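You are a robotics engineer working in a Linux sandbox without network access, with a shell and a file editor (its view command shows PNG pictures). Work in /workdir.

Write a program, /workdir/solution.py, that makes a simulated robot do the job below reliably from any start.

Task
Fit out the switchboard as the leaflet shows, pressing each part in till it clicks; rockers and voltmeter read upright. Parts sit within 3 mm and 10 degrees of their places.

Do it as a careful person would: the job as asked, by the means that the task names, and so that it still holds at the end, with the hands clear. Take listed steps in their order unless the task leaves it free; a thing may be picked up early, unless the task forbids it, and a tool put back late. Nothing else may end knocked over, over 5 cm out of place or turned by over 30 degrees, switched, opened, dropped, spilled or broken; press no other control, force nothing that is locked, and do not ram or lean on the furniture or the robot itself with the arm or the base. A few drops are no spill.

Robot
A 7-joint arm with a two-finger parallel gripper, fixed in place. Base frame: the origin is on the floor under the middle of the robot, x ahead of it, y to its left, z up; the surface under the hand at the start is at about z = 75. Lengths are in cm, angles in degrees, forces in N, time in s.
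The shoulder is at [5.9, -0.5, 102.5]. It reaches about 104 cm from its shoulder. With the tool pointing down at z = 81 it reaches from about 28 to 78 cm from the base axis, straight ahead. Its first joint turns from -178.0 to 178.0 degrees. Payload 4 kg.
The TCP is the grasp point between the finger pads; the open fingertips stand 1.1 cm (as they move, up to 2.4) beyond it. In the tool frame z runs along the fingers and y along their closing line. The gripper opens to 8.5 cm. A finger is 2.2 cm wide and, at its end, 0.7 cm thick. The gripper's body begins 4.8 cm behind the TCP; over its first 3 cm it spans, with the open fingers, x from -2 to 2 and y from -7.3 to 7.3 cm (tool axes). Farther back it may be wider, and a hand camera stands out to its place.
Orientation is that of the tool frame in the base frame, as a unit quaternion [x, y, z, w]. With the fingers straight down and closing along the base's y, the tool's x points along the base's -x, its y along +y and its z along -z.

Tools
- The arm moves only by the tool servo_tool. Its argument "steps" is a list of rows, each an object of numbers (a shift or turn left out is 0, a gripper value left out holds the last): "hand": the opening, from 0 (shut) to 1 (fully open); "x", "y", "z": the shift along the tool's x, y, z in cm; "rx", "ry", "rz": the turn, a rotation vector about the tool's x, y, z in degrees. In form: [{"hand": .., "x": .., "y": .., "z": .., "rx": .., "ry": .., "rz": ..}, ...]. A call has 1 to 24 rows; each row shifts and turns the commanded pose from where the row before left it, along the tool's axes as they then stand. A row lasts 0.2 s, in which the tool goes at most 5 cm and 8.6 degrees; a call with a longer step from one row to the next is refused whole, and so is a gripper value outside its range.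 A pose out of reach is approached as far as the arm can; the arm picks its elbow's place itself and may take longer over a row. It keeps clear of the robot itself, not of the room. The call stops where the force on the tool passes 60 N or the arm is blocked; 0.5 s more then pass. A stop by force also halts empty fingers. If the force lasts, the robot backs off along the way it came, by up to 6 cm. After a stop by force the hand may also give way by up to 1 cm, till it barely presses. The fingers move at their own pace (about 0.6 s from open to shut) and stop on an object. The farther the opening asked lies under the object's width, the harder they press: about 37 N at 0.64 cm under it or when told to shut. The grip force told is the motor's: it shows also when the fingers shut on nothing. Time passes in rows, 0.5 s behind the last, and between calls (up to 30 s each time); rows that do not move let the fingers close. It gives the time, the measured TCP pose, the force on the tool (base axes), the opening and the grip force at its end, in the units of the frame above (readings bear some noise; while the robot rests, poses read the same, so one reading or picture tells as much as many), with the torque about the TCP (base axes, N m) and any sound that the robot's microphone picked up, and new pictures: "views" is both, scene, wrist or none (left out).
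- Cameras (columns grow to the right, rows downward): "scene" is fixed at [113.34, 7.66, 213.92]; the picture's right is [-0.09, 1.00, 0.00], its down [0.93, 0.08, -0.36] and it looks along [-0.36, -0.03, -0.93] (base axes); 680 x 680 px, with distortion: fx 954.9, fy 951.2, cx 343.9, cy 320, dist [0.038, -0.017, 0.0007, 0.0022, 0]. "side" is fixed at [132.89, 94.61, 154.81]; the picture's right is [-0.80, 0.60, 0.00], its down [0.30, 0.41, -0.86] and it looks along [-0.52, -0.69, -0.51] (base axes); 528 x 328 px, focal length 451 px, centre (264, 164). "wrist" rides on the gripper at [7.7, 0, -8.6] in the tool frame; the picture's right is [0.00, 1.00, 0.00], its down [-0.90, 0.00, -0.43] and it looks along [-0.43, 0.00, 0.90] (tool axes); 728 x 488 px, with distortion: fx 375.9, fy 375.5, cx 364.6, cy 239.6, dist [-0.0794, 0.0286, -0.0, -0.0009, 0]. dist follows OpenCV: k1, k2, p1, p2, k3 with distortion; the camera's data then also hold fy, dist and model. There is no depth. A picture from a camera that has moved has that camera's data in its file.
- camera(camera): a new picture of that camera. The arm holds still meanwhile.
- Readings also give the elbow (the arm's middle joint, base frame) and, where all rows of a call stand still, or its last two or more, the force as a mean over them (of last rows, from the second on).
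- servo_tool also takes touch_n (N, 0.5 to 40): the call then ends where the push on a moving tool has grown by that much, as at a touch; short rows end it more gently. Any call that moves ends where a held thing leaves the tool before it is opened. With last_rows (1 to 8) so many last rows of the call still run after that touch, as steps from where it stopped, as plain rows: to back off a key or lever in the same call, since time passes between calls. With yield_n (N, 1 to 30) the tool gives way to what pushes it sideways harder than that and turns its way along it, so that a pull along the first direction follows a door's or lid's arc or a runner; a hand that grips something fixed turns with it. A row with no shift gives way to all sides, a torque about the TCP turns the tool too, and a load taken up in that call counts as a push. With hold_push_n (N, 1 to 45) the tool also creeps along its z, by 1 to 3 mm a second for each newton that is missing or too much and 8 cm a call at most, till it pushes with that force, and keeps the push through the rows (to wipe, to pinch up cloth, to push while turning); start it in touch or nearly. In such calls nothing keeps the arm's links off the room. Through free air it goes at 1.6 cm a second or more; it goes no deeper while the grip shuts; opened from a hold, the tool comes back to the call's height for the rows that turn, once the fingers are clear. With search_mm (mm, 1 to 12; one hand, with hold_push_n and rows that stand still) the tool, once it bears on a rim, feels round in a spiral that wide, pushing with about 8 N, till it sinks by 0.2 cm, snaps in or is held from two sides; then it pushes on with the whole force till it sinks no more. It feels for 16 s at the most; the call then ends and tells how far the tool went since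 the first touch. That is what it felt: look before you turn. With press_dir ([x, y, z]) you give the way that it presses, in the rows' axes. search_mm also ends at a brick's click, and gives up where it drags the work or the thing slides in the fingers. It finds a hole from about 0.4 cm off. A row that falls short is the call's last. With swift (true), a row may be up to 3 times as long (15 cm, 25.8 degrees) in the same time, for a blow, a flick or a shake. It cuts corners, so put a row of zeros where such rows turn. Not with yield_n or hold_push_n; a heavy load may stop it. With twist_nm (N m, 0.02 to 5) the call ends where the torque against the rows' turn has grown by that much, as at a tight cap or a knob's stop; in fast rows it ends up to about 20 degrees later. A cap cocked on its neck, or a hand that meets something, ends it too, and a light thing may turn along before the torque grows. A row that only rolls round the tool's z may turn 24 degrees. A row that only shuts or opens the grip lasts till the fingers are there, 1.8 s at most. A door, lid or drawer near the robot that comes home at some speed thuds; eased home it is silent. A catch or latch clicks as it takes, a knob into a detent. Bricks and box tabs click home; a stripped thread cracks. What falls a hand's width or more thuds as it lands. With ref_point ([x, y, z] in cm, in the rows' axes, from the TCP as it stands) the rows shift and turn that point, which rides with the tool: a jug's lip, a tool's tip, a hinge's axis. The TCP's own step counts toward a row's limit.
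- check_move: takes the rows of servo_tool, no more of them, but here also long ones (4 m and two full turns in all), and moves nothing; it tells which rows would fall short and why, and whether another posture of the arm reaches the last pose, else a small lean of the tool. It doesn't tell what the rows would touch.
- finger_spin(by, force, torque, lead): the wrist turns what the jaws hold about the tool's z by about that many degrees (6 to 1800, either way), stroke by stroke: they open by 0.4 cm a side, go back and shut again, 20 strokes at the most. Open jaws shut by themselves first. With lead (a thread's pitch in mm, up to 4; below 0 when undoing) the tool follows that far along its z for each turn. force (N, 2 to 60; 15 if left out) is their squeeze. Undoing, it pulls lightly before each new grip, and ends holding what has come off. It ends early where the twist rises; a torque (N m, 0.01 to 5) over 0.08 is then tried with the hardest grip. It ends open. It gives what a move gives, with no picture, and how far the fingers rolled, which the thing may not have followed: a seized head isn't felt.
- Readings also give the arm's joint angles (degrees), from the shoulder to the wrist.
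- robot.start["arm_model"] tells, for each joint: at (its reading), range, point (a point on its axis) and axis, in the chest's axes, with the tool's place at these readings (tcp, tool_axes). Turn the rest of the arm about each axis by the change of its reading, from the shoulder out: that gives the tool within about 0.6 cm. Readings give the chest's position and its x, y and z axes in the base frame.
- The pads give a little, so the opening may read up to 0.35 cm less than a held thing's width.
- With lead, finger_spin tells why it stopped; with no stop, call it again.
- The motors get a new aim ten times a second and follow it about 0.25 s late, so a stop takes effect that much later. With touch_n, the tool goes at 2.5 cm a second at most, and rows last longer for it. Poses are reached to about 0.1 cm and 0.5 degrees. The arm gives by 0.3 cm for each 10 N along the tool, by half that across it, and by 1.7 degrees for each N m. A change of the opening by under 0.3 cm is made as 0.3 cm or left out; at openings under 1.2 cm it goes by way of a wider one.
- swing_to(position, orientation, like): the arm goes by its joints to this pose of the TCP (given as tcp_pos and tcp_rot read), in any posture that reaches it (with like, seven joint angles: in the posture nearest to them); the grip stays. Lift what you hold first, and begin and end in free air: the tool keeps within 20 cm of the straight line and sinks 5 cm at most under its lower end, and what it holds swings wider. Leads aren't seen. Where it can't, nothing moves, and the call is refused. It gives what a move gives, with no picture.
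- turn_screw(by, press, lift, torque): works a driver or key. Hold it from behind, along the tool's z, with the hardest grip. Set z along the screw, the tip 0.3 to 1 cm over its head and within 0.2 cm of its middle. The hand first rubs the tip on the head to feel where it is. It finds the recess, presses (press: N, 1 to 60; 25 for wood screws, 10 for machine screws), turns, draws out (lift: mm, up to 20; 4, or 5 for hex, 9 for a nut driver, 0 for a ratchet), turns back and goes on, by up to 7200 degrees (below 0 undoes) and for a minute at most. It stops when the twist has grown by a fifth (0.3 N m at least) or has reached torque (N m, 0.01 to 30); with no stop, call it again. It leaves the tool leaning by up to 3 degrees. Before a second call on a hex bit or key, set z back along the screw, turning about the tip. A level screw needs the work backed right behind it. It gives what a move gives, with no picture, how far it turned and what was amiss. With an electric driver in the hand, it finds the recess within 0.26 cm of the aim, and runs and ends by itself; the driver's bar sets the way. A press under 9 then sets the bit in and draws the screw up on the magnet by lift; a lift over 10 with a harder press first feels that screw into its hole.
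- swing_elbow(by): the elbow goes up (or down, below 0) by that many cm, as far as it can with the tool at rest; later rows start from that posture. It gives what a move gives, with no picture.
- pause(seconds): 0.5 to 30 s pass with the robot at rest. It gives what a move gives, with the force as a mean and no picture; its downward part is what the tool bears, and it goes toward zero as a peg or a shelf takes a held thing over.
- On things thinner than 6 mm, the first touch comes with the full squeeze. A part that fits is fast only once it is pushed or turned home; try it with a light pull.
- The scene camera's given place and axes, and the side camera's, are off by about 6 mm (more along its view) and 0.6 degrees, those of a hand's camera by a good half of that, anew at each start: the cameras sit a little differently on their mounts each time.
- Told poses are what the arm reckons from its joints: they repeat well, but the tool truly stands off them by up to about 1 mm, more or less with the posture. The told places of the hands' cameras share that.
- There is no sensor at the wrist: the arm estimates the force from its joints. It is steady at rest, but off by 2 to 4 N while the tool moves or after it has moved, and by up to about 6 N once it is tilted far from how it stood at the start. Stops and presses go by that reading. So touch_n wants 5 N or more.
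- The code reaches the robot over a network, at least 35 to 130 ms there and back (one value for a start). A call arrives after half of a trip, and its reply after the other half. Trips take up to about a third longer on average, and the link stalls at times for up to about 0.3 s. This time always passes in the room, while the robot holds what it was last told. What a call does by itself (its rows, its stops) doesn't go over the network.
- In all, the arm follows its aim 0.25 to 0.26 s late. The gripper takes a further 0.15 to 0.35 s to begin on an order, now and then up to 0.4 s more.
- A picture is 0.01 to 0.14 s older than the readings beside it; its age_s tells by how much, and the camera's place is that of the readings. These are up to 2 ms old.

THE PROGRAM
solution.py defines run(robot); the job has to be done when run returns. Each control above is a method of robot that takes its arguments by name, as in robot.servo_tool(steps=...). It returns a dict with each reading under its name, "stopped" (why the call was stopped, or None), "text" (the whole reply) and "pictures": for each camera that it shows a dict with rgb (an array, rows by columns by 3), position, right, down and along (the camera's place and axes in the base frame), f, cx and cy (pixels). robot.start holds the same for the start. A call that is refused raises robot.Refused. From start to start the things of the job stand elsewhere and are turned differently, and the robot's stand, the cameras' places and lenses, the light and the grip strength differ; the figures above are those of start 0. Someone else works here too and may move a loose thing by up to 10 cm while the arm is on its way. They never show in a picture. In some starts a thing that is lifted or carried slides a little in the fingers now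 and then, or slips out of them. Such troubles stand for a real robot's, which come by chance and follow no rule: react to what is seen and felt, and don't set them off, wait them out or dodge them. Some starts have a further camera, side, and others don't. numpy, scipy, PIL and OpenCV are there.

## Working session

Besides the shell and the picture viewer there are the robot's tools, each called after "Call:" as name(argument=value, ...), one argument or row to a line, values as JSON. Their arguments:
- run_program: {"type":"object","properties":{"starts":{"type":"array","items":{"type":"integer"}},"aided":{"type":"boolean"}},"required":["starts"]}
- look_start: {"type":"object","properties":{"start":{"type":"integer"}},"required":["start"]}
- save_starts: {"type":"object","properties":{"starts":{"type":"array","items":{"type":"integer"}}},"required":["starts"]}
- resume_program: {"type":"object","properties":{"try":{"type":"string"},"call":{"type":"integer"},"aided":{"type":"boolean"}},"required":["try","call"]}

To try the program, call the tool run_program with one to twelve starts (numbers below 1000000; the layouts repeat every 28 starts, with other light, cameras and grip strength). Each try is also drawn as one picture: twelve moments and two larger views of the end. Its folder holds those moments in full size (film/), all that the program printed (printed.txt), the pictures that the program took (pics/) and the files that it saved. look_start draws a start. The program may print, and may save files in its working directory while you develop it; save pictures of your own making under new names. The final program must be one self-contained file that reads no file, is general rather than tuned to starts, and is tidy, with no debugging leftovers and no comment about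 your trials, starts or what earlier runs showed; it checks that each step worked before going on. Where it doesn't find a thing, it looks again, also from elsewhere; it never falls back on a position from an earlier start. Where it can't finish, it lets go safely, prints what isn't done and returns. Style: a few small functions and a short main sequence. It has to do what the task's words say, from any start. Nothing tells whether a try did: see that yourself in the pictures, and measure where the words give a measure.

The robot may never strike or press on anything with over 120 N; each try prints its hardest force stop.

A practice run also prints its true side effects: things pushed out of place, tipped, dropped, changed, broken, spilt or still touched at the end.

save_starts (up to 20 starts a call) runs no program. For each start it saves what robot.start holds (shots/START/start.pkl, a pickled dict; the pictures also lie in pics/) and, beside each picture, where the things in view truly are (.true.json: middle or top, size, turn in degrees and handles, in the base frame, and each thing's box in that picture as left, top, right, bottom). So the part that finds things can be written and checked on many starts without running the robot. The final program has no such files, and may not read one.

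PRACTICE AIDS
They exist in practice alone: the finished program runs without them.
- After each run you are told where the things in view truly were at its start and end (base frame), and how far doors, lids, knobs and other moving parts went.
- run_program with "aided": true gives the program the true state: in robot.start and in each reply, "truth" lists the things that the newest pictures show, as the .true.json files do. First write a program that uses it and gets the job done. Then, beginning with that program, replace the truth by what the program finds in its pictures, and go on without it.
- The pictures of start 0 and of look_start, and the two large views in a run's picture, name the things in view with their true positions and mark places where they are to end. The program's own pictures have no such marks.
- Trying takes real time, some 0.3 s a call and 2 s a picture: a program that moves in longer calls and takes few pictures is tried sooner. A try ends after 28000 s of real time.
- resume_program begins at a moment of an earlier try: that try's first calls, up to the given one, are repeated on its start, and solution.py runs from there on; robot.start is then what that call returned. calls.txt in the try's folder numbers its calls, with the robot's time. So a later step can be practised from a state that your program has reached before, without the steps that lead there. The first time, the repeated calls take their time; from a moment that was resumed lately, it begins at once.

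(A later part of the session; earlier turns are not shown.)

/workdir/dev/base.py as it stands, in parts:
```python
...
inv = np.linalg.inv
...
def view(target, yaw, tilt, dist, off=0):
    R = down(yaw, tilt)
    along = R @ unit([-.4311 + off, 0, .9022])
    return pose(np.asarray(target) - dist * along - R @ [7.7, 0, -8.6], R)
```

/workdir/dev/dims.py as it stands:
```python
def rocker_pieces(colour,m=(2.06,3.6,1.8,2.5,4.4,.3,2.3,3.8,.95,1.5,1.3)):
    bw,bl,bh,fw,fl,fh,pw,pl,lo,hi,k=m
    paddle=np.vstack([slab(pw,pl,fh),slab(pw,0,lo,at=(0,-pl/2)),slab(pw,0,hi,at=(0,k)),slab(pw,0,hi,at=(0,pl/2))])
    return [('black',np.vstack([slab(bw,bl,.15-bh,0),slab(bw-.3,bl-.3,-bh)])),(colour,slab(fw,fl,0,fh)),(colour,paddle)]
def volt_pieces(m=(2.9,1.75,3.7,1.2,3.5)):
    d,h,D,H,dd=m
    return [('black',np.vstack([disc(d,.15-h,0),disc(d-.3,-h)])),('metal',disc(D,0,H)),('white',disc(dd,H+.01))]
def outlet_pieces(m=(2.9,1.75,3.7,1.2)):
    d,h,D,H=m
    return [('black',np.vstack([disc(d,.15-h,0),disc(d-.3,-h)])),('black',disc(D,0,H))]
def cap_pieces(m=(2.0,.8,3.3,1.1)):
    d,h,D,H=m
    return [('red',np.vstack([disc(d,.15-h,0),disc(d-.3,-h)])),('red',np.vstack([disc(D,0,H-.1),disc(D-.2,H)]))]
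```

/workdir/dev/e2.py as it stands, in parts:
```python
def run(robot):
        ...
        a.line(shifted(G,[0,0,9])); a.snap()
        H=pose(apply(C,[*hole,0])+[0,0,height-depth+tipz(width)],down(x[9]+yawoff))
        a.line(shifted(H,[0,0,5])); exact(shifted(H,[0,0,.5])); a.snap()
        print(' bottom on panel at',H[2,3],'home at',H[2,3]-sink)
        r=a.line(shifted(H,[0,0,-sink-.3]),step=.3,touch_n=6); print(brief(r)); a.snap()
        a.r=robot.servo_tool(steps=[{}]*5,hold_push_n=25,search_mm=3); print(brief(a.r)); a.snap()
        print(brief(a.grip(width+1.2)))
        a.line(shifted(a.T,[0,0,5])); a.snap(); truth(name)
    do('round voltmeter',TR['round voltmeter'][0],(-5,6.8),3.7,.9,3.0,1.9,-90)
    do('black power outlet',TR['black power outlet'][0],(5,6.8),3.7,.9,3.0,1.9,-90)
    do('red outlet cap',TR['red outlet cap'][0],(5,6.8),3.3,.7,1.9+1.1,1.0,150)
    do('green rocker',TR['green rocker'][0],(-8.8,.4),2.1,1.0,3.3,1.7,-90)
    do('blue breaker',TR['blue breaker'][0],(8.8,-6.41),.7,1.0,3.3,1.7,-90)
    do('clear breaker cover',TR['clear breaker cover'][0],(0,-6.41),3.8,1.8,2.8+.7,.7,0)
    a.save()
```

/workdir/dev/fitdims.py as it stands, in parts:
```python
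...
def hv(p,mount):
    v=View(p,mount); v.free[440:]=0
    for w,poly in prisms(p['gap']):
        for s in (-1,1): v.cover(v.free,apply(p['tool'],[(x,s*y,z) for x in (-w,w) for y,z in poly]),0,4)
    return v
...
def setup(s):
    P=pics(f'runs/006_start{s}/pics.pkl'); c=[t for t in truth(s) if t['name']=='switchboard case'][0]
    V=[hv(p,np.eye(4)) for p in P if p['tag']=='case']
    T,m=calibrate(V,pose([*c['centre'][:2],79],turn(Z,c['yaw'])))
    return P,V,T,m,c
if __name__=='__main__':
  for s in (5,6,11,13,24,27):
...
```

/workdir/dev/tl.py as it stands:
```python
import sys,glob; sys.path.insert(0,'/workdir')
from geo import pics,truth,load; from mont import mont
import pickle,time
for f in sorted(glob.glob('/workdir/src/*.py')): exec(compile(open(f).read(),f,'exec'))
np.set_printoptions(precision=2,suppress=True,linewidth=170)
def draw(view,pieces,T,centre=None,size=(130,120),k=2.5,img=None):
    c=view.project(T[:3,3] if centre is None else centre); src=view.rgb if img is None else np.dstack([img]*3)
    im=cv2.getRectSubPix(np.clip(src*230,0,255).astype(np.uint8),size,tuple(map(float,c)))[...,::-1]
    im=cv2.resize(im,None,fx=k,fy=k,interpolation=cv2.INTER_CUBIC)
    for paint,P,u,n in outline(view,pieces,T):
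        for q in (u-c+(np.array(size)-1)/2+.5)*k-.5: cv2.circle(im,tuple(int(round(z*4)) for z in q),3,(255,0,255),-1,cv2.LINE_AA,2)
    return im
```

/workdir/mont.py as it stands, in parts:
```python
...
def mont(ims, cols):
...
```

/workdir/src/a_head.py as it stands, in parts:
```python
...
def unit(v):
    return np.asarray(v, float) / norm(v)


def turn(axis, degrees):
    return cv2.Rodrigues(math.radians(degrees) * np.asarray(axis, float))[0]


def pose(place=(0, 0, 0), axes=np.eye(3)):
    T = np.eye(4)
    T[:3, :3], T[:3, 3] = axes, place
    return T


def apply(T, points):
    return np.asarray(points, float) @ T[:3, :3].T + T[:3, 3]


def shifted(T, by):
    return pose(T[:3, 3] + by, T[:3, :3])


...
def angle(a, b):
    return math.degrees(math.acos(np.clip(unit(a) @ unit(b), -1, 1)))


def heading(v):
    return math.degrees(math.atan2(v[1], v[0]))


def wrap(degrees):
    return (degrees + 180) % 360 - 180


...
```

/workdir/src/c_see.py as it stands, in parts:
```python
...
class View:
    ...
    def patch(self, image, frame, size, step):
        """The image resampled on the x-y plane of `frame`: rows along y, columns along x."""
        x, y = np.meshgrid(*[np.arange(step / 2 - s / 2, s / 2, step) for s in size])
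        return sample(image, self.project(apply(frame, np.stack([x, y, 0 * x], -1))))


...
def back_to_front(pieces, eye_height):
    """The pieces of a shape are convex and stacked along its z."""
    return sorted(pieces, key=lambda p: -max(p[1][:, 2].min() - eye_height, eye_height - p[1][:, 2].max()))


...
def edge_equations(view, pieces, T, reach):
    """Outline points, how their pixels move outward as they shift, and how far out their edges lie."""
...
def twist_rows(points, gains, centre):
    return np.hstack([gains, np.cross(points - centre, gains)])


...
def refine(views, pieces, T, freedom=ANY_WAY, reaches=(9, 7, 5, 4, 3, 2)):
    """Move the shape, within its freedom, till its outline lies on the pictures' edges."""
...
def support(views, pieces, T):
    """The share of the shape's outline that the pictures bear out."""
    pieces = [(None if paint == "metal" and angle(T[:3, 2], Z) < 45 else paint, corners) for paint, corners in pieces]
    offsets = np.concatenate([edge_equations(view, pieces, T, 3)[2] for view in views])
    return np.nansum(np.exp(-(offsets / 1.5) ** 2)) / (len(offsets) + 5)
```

```bash
cd /workdir; cat > dev/srch.py <<'E'
GRAIN = 6
def sphere(count):
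    z = np.linspace(1, -1, count); a = np.arange(count) * math.pi * (3 - math.sqrt(5))
    return np.c_[np.sqrt(1 - z * z) * np.cos(a), np.sqrt(1 - z * z) * np.sin(a), z]
def facing(z):
    return turn(unit(np.cross(Z, z) + 1e-9 * X), angle(Z, z))
_T={}
def stencils(pieces,spins):
    key=(id(pieces))
    if key in _T: return _T[key]
    turns=[facing(z)@turn(Z,s) for z in sphere(64 if len(spins)>1 else 160) for s in spins]
    middle=pieces[-1][1].mean(0); out=[]
    for R in turns:
        label=np.zeros((144,144,3),np.uint8)
        for paint,c in back_to_front(pieces,1000*R[2,2]):
            uv=((c-middle)@R.T)[:,:2]*4*GRAIN+71.5
            cv2.fillConvexPoly(label,cv2.convexHull(uv.round().astype(np.int32)),(0,255,0) if paint=='black' else (255,0,0))
        out.append(cv2.resize(label,(36,36),interpolation=cv2.INTER_AREA)[...,:2].transpose(2,0,1).ravel()/255)
    _T[key]=np.array(turns),np.array(out,np.float32),middle
    return _T[key]
def guesses(view,pieces,spins,spot,floor=75.45):
    turns,S,middle=stencils(pieces,spins)
    frame=pose(spot,facing(unit(view.eye-spot)))
    maps=np.stack([view.patch((2*view.paint(p)-1)*view.free,frame,(9,9),1/GRAIN) for p in (pieces[-1][0],'black')])
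    W=np.lib.stride_tricks.sliding_window_view(maps,(2,36,36))[0]
    sc=W.reshape(-1,2*36*36)@S.T
    kept=[]
    for k in np.argsort(-sc.max(0))[:60]:
        R=frame[:3,:3]@turns[k]
        if all(max(angle(R[:,i],T[:3,i]) for i in ((1,2) if len(spins)>1 else (2,)))>35 for T in kept) and len(kept)<5:
            row,col=divmod(sc[:,k].argmax(),19)
            T=pose(apply(frame,[(col-9)/GRAIN,(row-9)/GRAIN,0])-R@middle,R)
            low=min(apply(T,c)[:,2].min() for _,c in pieces); ray=view.eye-T[:3,3]
            kept.append(shifted(T,ray*(floor-low)/ray[2]))
    return kept
E
cat > dev/t1.py <<'E'
exec(open('/workdir/dev/fitdims.py').read().split("if __name__")[0]); exec(open('/workdir/dev/srch.py').read())
from scipy.optimize import least_squares
SH={c+' rocker':(rocker_pieces(c),range(0,360,24)) for c in ('green','white','blue','red','yellow')}
SH['round voltmeter']=(volt_pieces(),[0]);SH['black power outlet']=(outlet_pieces(),[0]);SH['red outlet cap']=(cap_pieces(),[0])
ims=[];F=[]
for s in (5,6,11,13,24,27):
    P,V,C,m,c=setup(s)
    for n,(pc,sp) in SH.items():
        ps=[p for p in P if p['tag']==n]; vs=[hv(p,m) for p in ps]
        t=[t for t in ps[0]['truth'] if t['name']==n][0]; t0=time.time()
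        G=[refine(vs,pc,g) for g in guesses(vs[0],pc,sp,np.array(t['centre'])+[.5,-.4,.2])]
        sc=[support(vs,pc,g) for g in G]; T=G[int(np.argmax(sc))]
        A=np.vstack([c for _,c in pc]); mid=apply(T,(A.min(0)+A.max(0))/2)
        print(s,n[:12].ljust(12),np.array(sc),mid-t['centre'],round(angle(T[:3,2],Z)),t['tilt'],round(wrap(heading(T[:3,0])-t['yaw'])) if len(sp)>1 else '',round(time.time()-t0,1))
        F.append((s,n,vs,T))
        if s in (5,6,11): ims.append(draw(vs[1],pc,T))
cv2.imwrite('v/a.png',mont(ims,6))
def dims(sel,make,m0,free):
    m=np.array(m0,float); items=[list(f) for f in F if sel in f[1]]
    for it in range(3):
        H=np.eye(len(free))*100; g=np.zeros(len(free))
        for f in items:
            mk=lambda m:make(f[1].split()[0],m) if sel=='rocker' else make(m)
            f[3]=T=refine(f[2],mk(m),f[3],reaches=(3,2)); A=[];b=[]
            for v in f[2]:
                Pp,G,o=edge_equations(v,mk(m),T,3); L=apply(inv(T),Pp); cols=[]
                allc=np.vstack([c for _,c in mk(m)])
                # displacement of outline points: interpolate from nearest model edge
                ia,ib=np.triu_indices(len(allc),1); pid=np.concatenate([[i]*len(c) for i,(_,c) in enumerate(mk(m))]); ok=pid[ia]==pid[ib]; ia,ib=ia[ok],ib[ok]
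                E=allc[ib]-allc[ia]; tt=np.clip(((L[:,None]-allc[ia])*E).sum(2)/((E*E).sum(1)+1e-12),0,1); e=norm(allc[ia]+tt[...,None]*E-L[:,None],axis=2).argmin(1); tt=tt[np.arange(len(e)),e][:,None]
                for k in free:
                    m2=m.copy(); m2[k]+=.01; D=(np.vstack([c for _,c in mk(m2)])-allc)/.01
                    cols.append((((D[ia[e]]*(1-tt)+D[ib[e]]*tt)@T[:3,:3].T)*G).sum(1))
                A.append(np.c_[twist_rows(Pp,G,T[:3,3]),np.array(cols).T]); b.append(o)
            A=np.vstack(A);b=np.concatenate(b);ok=np.isfinite(b);A=A[ok];b=b[ok];w=1/(1+(b/1.5)**2)**2
            N=(A.T*w)@A; N[:6,:6]+=np.eye(6); r=(A.T*w)@b; Kk=N[6:,:6]@inv(N[:6,:6]); H+=N[6:,6:]-Kk@N[:6,6:]; g+=r[6:]-Kk@r[:6]
        m[free]+=np.linalg.solve(H,g)
    print(sel,m)
dims('rocker',rocker_pieces,(2.06,3.6,1.8,2.5,4.4,.3,2.3,3.8,.95,1.5,1.3),list(range(11)))
dims('volt',volt_pieces,(2.9,1.75,3.7,1.2,3.5),list(range(5)))
dims('power',outlet_pieces,(2.9,1.75,3.7,1.2),list(range(4)))
dims('cap',cap_pieces,(2.0,.8,3.3,1.1),list(range(4)))
E
python3 dev/t1.py
```

```text
5 green rocker [0.35 0.71 0.59 0.26 0.35] [ 0.1  -0.18 -0.07] 69 69 -10 0.3
5 white rocker [0.64 0.34 0.55 0.63 0.4 ] [ 0.22 -0.15  0.08] 77 82 -20 0.4
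5 blue rocker  [0.42 0.6  0.31 0.32 0.35] [ 0.07 -0.13  0.06] 83 82 17 0.4
5 red rocker   [0.67 0.37 0.67 0.29 0.28] [ 0.15 -0.11 -0.07] 82 83 -2 0.4
5 yellow rocke [0.64 0.4  0.59 0.47 0.44] [ 0.09 -0.1  -0.03] 79 82 -9 0.4
5 round voltme [0.56 0.56 0.11 0.19 0.16] [ 0.05 -0.11 -0.07] 76 76  0.2
5 black power  [0.75 0.53 0.84 0.63 0.24] [ 0.04 -0.21 -0.16] 4 0  0.2
5 red outlet c [0.79 0.95 0.83 0.94 0.84] [ 0.07 -0.11 -0.12] 0 0  0.2
6 green rocker [0.64 0.29 0.6  0.32 0.3 ] [ 0.09  0.04 -0.09] 63 62 7 0.1
6 white rocker [0.59 0.59 0.41 0.35 0.54] [ 0.12 -0.13  0.07] 70 82 7 0.2
6 blue rocker  [0.54 0.52 0.47 0.7  0.33] [ 0.12  0.02 -0.02] 78 82 14 0.1
6 red rocker   [0.47 0.36 0.46 0.26 0.36] [-0.17  0.15  0.21] 99 110 63 0.2
6 yellow rocke [0.41 0.3  0.65 0.59 0.46] [ 0.01  0.01 -0.09] 80 82 2 0.2
6 round voltme [0.45 0.16 0.45 0.19 0.17] [ 0.03  0.04 -0.19] 76 76  0.2
6 black power  [0.36 0.6  0.37 0.25 0.29] [ 0.01  0.1  -0.09] 76 76  0.1
6 red outlet c [0.93 0.81 0.85 0.93 0.8 ] [0.02 0.03 0.53] 179 0  0.1
11 green rocker [0.67 0.36 0.37 0.59 0.33] [ 0.17  0.08 -0.16] 86 87 4 0.2
11 white rocker [0.65 0.33 0.53 0.57 0.35] [ 0.24  0.1  -0.17] 80 82 -21 0.2
11 blue rocker  [0.61 0.37 0.51 0.4  0.31] [ 0.16 -0.05  0.02] 81 82 28 0.2
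11 red rocker   [0.7  0.48 0.57 0.41 0.46] [0.19 0.08 0.  ] 6 0 0 0.2
11 yellow rocke [0.69 0.56 0.36 0.42 0.39] [ 0.17 -0.01 -0.1 ] 81 82 11 0.2
11 round voltme [0.62 0.62 0.24 0.61 0.2 ] [ 0.27  0.06 -0.31] 3 0  0.1
11 black power  [0.8  0.65 0.29 0.32 0.27] [ 0.25 -0.06 -0.24] 7 0  0.1
11 red outlet c [0.59 0.67 0.83 0.49 0.61] [ 0.18  0.01 -0.02] 56 55  0.1
13 green rocker [0.69 0.58 0.39 0.39 0.26] [-0.05 -0.16 -0.12] 81 82 -30 0.2
13 white rocker [0.62 0.58 0.37 0.23 0.6 ] [ 0.05 -0.07  0.05] 78 82 -23 0.2
13 blue rocker  [0.63 0.26 0.59 0.22 0.25] [-0.06 -0.08  0.01] 48 49 4 0.2
13 red rocker   [0.44 0.34 0.57 0.67 0.44] [ 0.05 -0.08  0.17] 80 82 15 0.3
13 yellow rocke [0.71 0.65 0.7  0.64 0.67] [-0.05 -0.09 -0.17] 48 49 0 0.1
13 round voltme [0.81 0.79 0.8  0.27 0.26] [ 0.03 -0.18 -0.21] 4 0  0.1
13 black power  [0.81 0.46 0.3  0.27 0.25] [-0.09 -0.26 -0.13] 7 0  0.1
13 red outlet c [0.84 0.85 0.87 0.94 0.85] [-0.05 -0.15  0.63] 179 0  0.1
24 green rocker [0.67 0.51 0.47 0.28 0.52] [ 0.04 -0.   -0.03] 83 82 37 0.2
24 white rocker [0.58 0.39 0.34 0.52 0.35] [0.12 0.01 0.13] 81 82 31 0.2
24 blue rocker  [0.54 0.52 0.65 0.45 0.61] [ 0.11 -0.01  0.03] 77 82 -16 0.3
24 red rocker   [0.58 0.42 0.41 0.39 0.49] [-0.   -0.08  0.37] 71 82 19 0.2
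24 yellow rocke [0.64 0.65 0.57 0.23 0.66] [ 0.01  0.04 -0.  ] 81 82 -22 0.2
24 round voltme [0.91 0.84 0.29 0.81 0.19] [ 0.07  0.08 -0.13] 2 0  0.1
24 black power  [0.9  0.47 0.76 0.34 0.25] [ 0.03  0.05 -0.23] 77 77  0.2
24 red outlet c [0.9  0.59 0.55 0.5  0.89] [ 0.03 -0.03 -0.16] 54 54  0.2
27 green rocker [0.49 0.76 0.66 0.4  0.76] [ 0.09 -0.06 -0.01] 6 0 1 0.2
27 white rocker [0.53 0.69 0.56 0.43 0.45] [ 0.08 -0.12 -0.12] 79 82 -9 0.1
27 blue rocker  [0.61 0.53 0.49 0.4  0.64] [-0.03 -0.01  0.1 ] 105 107 8 0.1
27 red rocker   [0.69 0.56 0.69 0.62 0.66] [ 0.07 -0.05  0.1 ] 76 82 -20 0.2
27 yellow rocke [0.61 0.71 0.68 0.61 0.37] [ 0.08  0.03 -0.01] 81 82 -5 0.2
27 round voltme [0.71 0.71 0.25 0.71 0.2 ] [ 0.11 -0.16 -0.39] 4 0  0.2
27 black power  [0.77 0.72 0.3  0.31 0.24] [ 0.27 -0.15 -0.21] 11 0  0.2
27 red outlet c [0.84 0.86 0.93 0.87 0.85] [ 0.06 -0.06  0.49] 179 0  0.1
rocker [2.1  3.56 1.78 2.51 4.32 0.34 2.17 3.95 1.09 1.51 1.28]
volt [2.83 1.71 3.49 1.25 3.5 ]
power [2.86 1.79 3.67 1.17]
cap [2.07 0.84 3.29 1.01]
```

View /workdir/v/a.png

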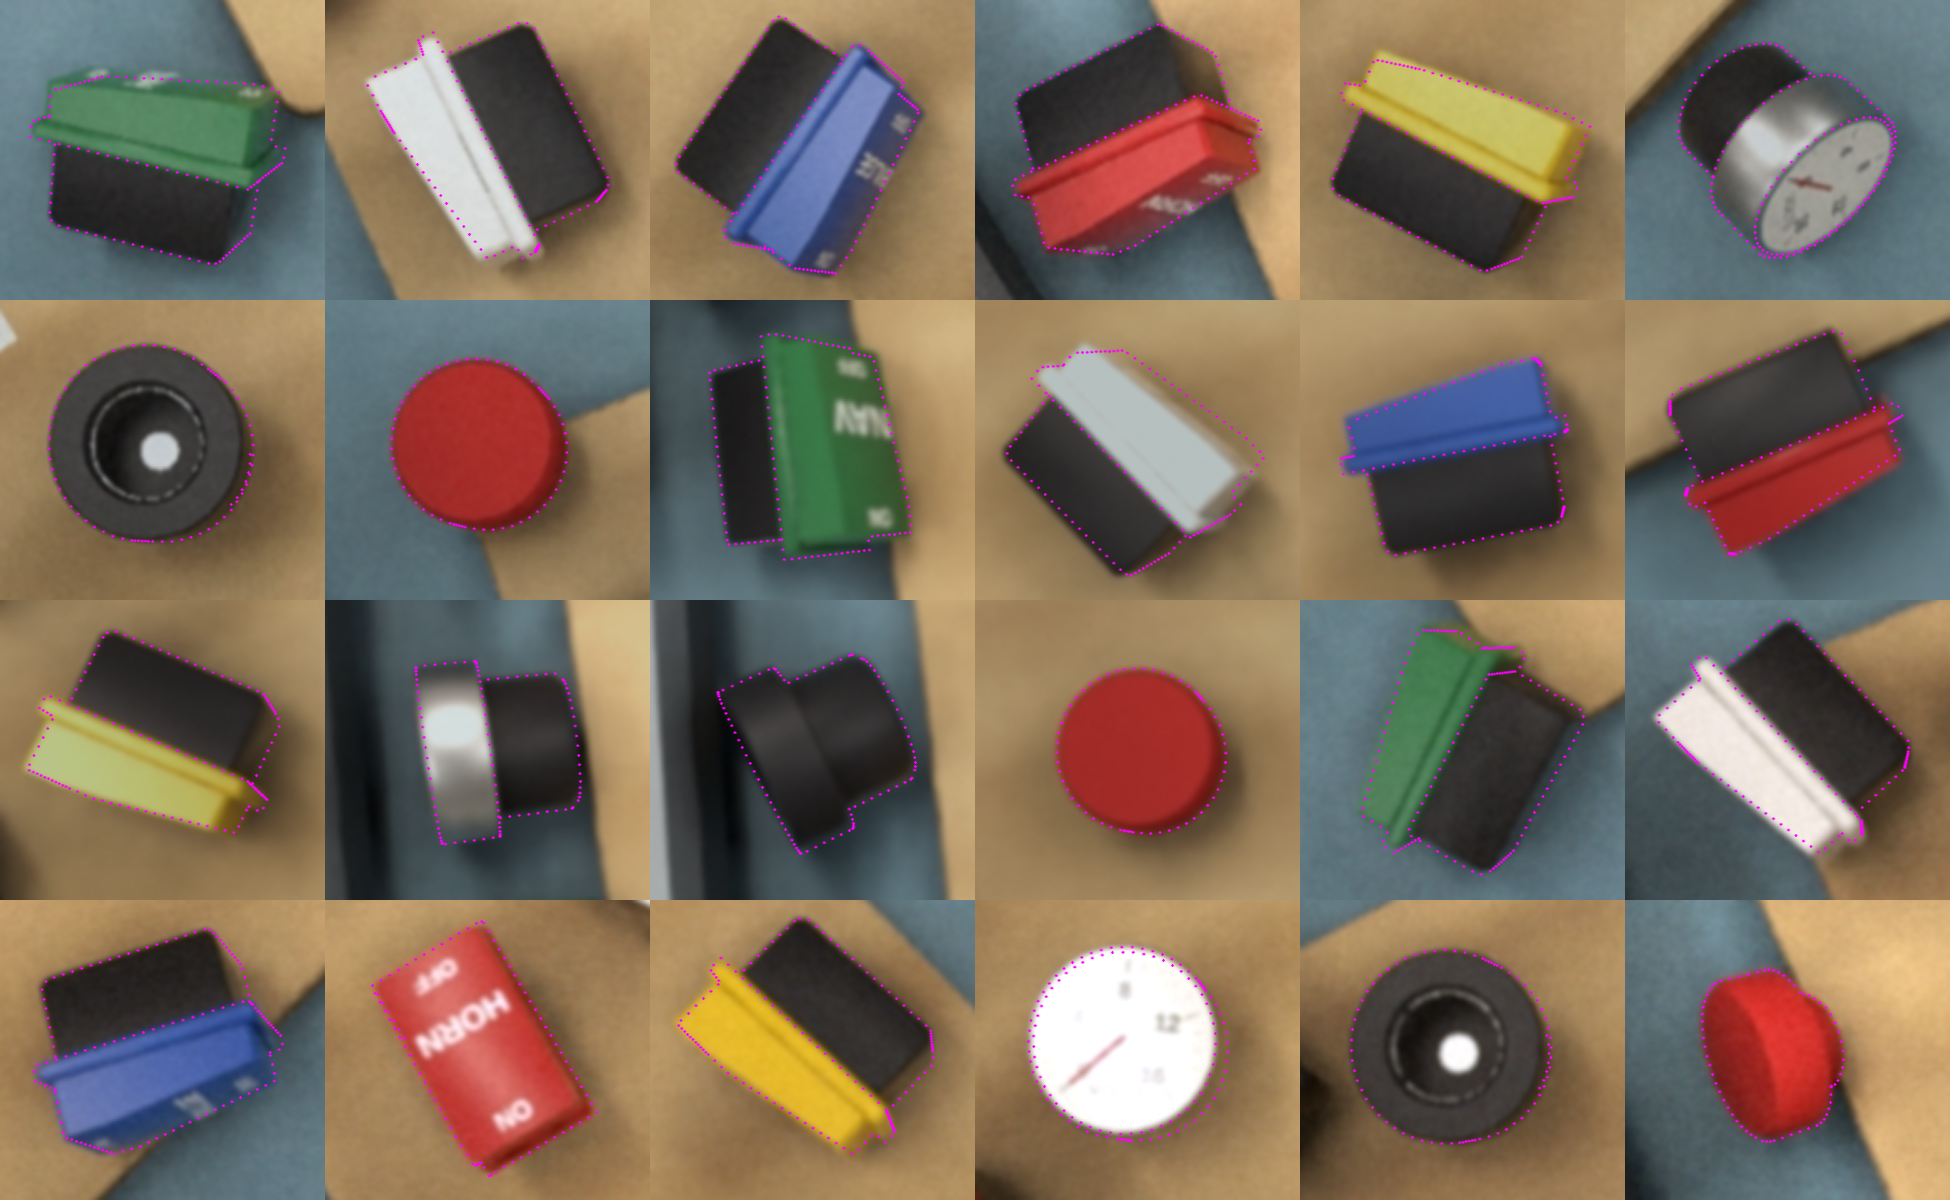

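```bash
cd /workdir && ls . src dev runs && cat src/a_head.py src/c_see.py
```

```text
.:
dev
geo.py
mont.py
pics
runs
shots
solution.py
src
start0
v

dev:
base.py
base2.py
cal0.npy
dims.py
e1.py
e2.py
e3.py
fitcase.py
fitdims.py
grip_overlay.py
srch.py
t1.py
tl.py

runs:
003_start0
004_start0
005_start4
006_start11
006_start13
006_start24
006_start27
006_start5
006_start6

src:
a_head.py
c_see.py
"""Fit out the pontoon switchboard as its leaflet shows.

Each part is found by fitting its shape to hand-camera pictures, stood up on a
free spot of the mat if it lies, set over its place and pressed in till it clicks.
Lengths are in cm and angles in degrees; a pose is a 4 x 4 matrix in the base frame.
"""
import itertools
import math
from dataclasses import dataclass, field
from functools import lru_cache

import cv2
import numpy as np
from numpy.linalg import inv, norm
from scipy.spatial.transform import Rotation

# ---------------------------------------------------------------- geometry

X, Y, Z = np.eye(3)


def unit(v):
    return np.asarray(v, float) / norm(v)


def turn(axis, degrees):
    return cv2.Rodrigues(math.radians(degrees) * np.asarray(axis, float))[0]


def pose(place=(0, 0, 0), axes=np.eye(3)):
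    T = np.eye(4)
    T[:3, :3], T[:3, 3] = axes, place
    return T


def apply(T, points):
    return np.asarray(points, float) @ T[:3, :3].T + T[:3, 3]


def shifted(T, by):
    return pose(T[:3, 3] + by, T[:3, :3])


def twisted(T, twist):
    """T moved by a shift and a rotation vector (radians) about its own origin."""
    return pose(T[:3, 3] + twist[:3], cv2.Rodrigues(twist[3:])[0] @ T[:3, :3])


def rotation_vector(R):
    return Rotation.from_matrix(R).as_rotvec(degrees=True)


def angle(a, b):
    return math.degrees(math.acos(np.clip(unit(a) @ unit(b), -1, 1)))


def heading(v):
    return math.degrees(math.atan2(v[1], v[0]))


def wrap(degrees):
    return (degrees + 180) % 360 - 180


def leaned(T, tilt):
    """T turned the shortest way about its origin till its z is `tilt` off the vertical."""
    hinge = unit(np.cross(Z, T[:3, 2]) + 1e-9 * X)
    return pose(T[:3, 3], turn(hinge, tilt - angle(T[:3, 2], Z)) @ T[:3, :3])


def slab(width, length, *heights, at=(0, 0)):
    """Corners of a rectangle at each of the heights."""
    return np.array([(at[0] + a * width / 2, at[1] + b * length / 2, z)
                     for z in heights for a in (-1, 1) for b in (-1, 1)], float)


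def disc(diameter, *heights, at=(0, 0)):
    """Points on a circle at each of the heights."""
    a = np.linspace(0, 2 * np.pi, 32, endpoint=False)
    return np.vstack([np.c_[at[0] + diameter / 2 * np.cos(a), at[1] + diameter / 2 * np.sin(a), 0 * a + z]
                      for z in heights])

# ---------------------------------------------------------------- pictures

MAT = np.array([0.46, 0.574, 0.614])    # the mat's colour in a balanced picture


def ramp(value, level, width):
    return np.clip((value - level) / width + 0.5, 0, 1)


def paint_map(rgb, paint):
    """How much each pixel of a balanced picture looks like this paint, from 0 to 1."""
    r, g, b = cv2.split(rgb)
    top, low = np.maximum(np.maximum(r, g), b), np.minimum(np.minimum(r, g), b)
    scale = top + 0.02
    saturation, warmth = (top - low) / scale, (r - b) / scale
    rules = {
        "green": lambda: ramp((g - np.maximum(r, b)) / scale, 0.1, 0.1),
        "blue": lambda: ramp((b - g) / scale, 0.2, 0.12),
        "red": lambda: ramp((r - g - abs(g - b)) / scale, 0.2, 0.16),
        "yellow": lambda: ramp((g - b) / scale, 0.42, 0.1) * ramp(g / scale, 0.68, 0.06),
        "orange": lambda: ramp(warmth, 0.58, 0.08) * ramp(-abs(g / scale - 0.58), -0.16, 0.06) * ramp(top, 0.3, 0.1),
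        "black": lambda: ramp(-top - (top - low), -0.37, 0.12) * ramp(-saturation, -0.42, 0.14),
        "white": lambda: ramp(-abs(warmth - 0.06), -0.17, 0.08) * ramp(-saturation, -0.25, 0.08) * ramp(top, 0.42, 0.1),
        "mat": lambda: ramp(-abs(warmth + 0.25), -0.07, 0.05) * ramp(-abs((b - g) / scale - 0.06), -0.07, 0.04),
        "wood": lambda: ramp(-abs(warmth - 0.45), -0.14, 0.06) * ramp(-abs(g / scale - 0.79), -0.1, 0.04),
        "dark": lambda: -2.5 * np.log(scale),
        "light": lambda: 2.5 * np.log(r + 0.02),
    }
    return rules["white" if paint == "metal" else paint]().astype(np.float32)


class View:
    """A colour-balanced picture with its camera."""

    def __init__(self, picture, mount=np.eye(4)):
        axes = np.column_stack([picture["right"], picture["down"], picture["along"]])
        self.told = pose(picture["position"], Rotation.from_matrix(axes).as_matrix())
        self.camera = self.told @ mount
        self.K = np.array([[picture["f"], 0, picture["cx"]], [0, picture.get("fy", picture["f"]), picture["cy"]], [0, 0, 1]])
        self.distortion = np.array(picture.get("dist", [0] * 5), float)
        rgb = cv2.GaussianBlur(np.asarray(picture["rgb"], np.float32), (0, 0), 0.7)
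        r, g, b = rgb[::3, ::3].reshape(-1, 3).T
        mat = (g > 1.12 * r) & (b > 1.05 * r) & (b < 1.25 * g) & (r > 35)
        seen = np.median([r[mat], g[mat], b[mat]], axis=1) if mat.mean() > 0.02 else 230 * MAT
        self.rgb = (rgb * MAT / seen).astype(np.float32)
        self.free = np.ones(rgb.shape[:2], np.float32)    # 0 where the hand hides the view
        self.maps = {}

    @property
    def eye(self):
        return self.camera[:3, 3]

    def paint(self, paint):
        if paint not in self.maps:
            self.maps[paint] = paint_map(self.rgb, paint)
        return self.maps[paint]

    def project(self, points):
        local = (np.asarray(points, float) - self.eye) @ self.camera[:3, :3]
        depth = np.maximum(local[..., 2], 0.1)
        x, y = np.clip(local[..., 0] / depth, -2.5, 2.5), np.clip(local[..., 1] / depth, -2.5, 2.5)
        k1, k2, p1, p2, k3 = self.distortion
        r2 = x * x + y * y
        gain = 1 + r2 * (k1 + r2 * (k2 + r2 * k3))
        u = x * gain + 2 * p1 * x * y + p2 * (r2 + 2 * x * x)
        v = y * gain + 2 * p2 * x * y + p1 * (r2 + 2 * y * y)
        return np.stack([self.K[0, 0] * u + self.K[0, 2], self.K[1, 1] * v + self.K[1, 2]], -1)

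    def point_at(self, pixel, height):
        """Where the pixel's ray meets a level plane."""
        x, y = cv2.undistortPoints(np.array([[pixel]], float), self.K, self.distortion).ravel()
        ray = self.camera[:3, :3] @ [x, y, 1]
        return self.eye + ray * (height - self.eye[2]) / min(ray[2], -0.05)

    def cover(self, image, corners, value, margin=0):
        """Fill the part of `image` that a convex body covers."""
        hull = cv2.convexHull(self.project(corners).round().astype(np.int32))
        cv2.fillConvexPoly(image, hull, value)
        if margin:
            cv2.polylines(image, [hull], True, value, 2 * margin)

    def patch(self, image, frame, size, step):
        """The image resampled on the x-y plane of `frame`: rows along y, columns along x."""
        x, y = np.meshgrid(*[np.arange(step / 2 - s / 2, s / 2, step) for s in size])
        return sample(image, self.project(apply(frame, np.stack([x, y, 0 * x], -1))))


def sample(image, pixels):
    pixels = np.asarray(pixels, np.float32)
    values = cv2.remap(image, pixels if pixels.ndim == 3 else pixels[None], None, cv2.INTER_LINEAR)
    return values if pixels.ndim == 3 else values[0]


# ---------------------------------------------------------------- fitting shapes to pictures

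ANY_WAY = np.eye(6)
UPRIGHT = ANY_WAY[:, [0, 1, 2, 5]]
ON_TABLE = ANY_WAY[:, [0, 1, 5]]


def back_to_front(pieces, eye_height):
    """The pieces of a shape are convex and stacked along its z."""
    return sorted(pieces, key=lambda p: -max(p[1][:, 2].min() - eye_height, eye_height - p[1][:, 2].max()))


def within(polygon, points):
    sides, offsets = np.roll(polygon, -1, 0) - polygon, points[:, None] - polygon
    return (sides[:, 0] * offsets[..., 1] - sides[:, 1] * offsets[..., 0] >= 0).all(1)


def outline(view, pieces, T):
    """For each piece: its paint, points where its outline shows, their pixels and outward normals."""
    def flat(points):
        return (points[:, :2] - view.eye[:2]) / np.maximum(view.eye[2] - points[:, 2:], 0.5)

    eye_height, layers = apply(inv(T), view.eye)[2], []
    for paint, corners in back_to_front(pieces, eye_height):
        if np.ptp(corners[:, 2]) > 0 or eye_height > corners[0, 2]:
            corners = apply(T, corners)
            layers.append((paint, corners[cv2.convexHull(flat(corners).astype(np.float32), returnPoints=False).ravel()]))
    for index, (paint, ring) in enumerate(layers):
        if paint is None:
            continue
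        sides = np.roll(ring, -1, 0) - ring
        lengths = norm(sides, axis=1) + 1e-9
        ends = np.cumsum(lengths)
        steps = np.arange(0.1, ends[-1], 0.2)
        side = np.searchsorted(ends, steps)
        along = sides[side] / lengths[side, None]
        points = ring[side] + along * (steps - ends[side] + lengths[side])[:, None]
        tangent = flat(points + 0.01 * along) - flat(points)
        beyond = flat(points) + 0.004 * tangent[:, ::-1] * [1, -1] / (norm(tangent, axis=1, keepdims=True) + 1e-12)
        shows = np.ones(len(points), bool)
        for other, (other_paint, other_ring) in enumerate(layers):
            if other > index or (other < index and other_paint == paint):
                shows &= ~within(flat(other_ring), beyond)
        pixels = view.project(points)
        tangent = view.project(points + 0.01 * along) - pixels
        normals = tangent[:, ::-1] * [-1, 1] / (norm(tangent, axis=1, keepdims=True) + 1e-12)
        shows &= np.minimum(sample(view.free, pixels + 3 * normals), sample(view.free, pixels - 3 * normals)) > 0.9
        if shows.any():
            yield paint, points[shows], pixels[shows], normals[shows]


def nearest_edges(view, paint, pixels, normals, reach):
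    """How far along each normal the paint ends in the picture (NaN where it does not)."""
    steps = np.arange(-reach - 2.5, reach + 2.6, 0.5)
    line = pixels[:, None] + steps[:, None] * normals[:, None]
    colour, amount = sample(view.rgb, line), sample(view.paint(paint), line)
    slope = norm(colour[:, 6:-4] - colour[:, 4:-6], axis=2)
    drop = np.clip(amount[:, :-10] - amount[:, 10:], 0, 1) * (sample(view.free, line[:, 5:-5]) > 0.9)
    strength = slope * drop
    best = (strength * (1 - 0.5 * (steps[5:-5] / reach) ** 2)).argmax(1).clip(1, len(steps) - 12)
    rows = np.arange(len(best))
    before, peak, after = (strength[rows, best + k] for k in (-1, 0, 1))
    fraction = np.clip(0.5 * (before - after) / np.minimum(before - 2 * peak + after, -1e-9), -2, 2)
    found = (drop[rows, best] > 0.15) & (slope[rows, best] > 0.012)
    return np.where(found, steps[5:-5][best] + 0.5 * fraction, np.nan)


def edge_equations(view, pieces, T, reach):
    """Outline points, how their pixels move outward as they shift, and how far out their edges lie."""
    rows = [(np.zeros((0, 3)), np.zeros((0, 3)), np.zeros(0))]
    for paint, points, pixels, normals in outline(view, pieces, T):
        gains = np.stack([((view.project(points + 0.01 * e) - pixels) * normals).sum(1) / 0.01 for e in (X, Y, Z)], 1)
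        rows.append((points, gains, nearest_edges(view, paint, pixels, normals, reach)))
    return [np.concatenate(column) for column in zip(*rows)]


def twist_rows(points, gains, centre):
    return np.hstack([gains, np.cross(points - centre, gains)])


def robust_solve(A, b, scale, damping):
    A, b = A[np.isfinite(b)], b[np.isfinite(b)]
    x = np.zeros(A.shape[1])
    for spread in (3 * scale, 1.5 * scale, scale, scale):
        weighted = A.T / (1 + ((b - A @ x) / spread) ** 2) ** 2
        x = np.linalg.solve(weighted @ A + damping * np.eye(len(x)), weighted @ b)
    return x


def refine(views, pieces, T, freedom=ANY_WAY, reaches=(9, 7, 5, 4, 3, 2)):
    """Move the shape, within its freedom, till its outline lies on the pictures' edges."""
    for reach in reaches:
        points, gains, offsets = map(np.concatenate, zip(*[edge_equations(v, pieces, T, reach) for v in views]))
        A = twist_rows(points, gains, T[:3, 3]) @ freedom
        T = twisted(T, freedom @ robust_solve(A, offsets, reach / 3, 30.0 * reach))
    return T


def support(views, pieces, T):
    """The share of the shape's outline that the pictures bear out."""
    pieces = [(None if paint == "metal" and angle(T[:3, 2], Z) < 45 else paint, corners) for paint, corners in pieces]
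    offsets = np.concatenate([edge_equations(view, pieces, T, 3)[2] for view in views])
    return np.nansum(np.exp(-(offsets / 1.5) ** 2)) / (len(offsets) + 5)
```

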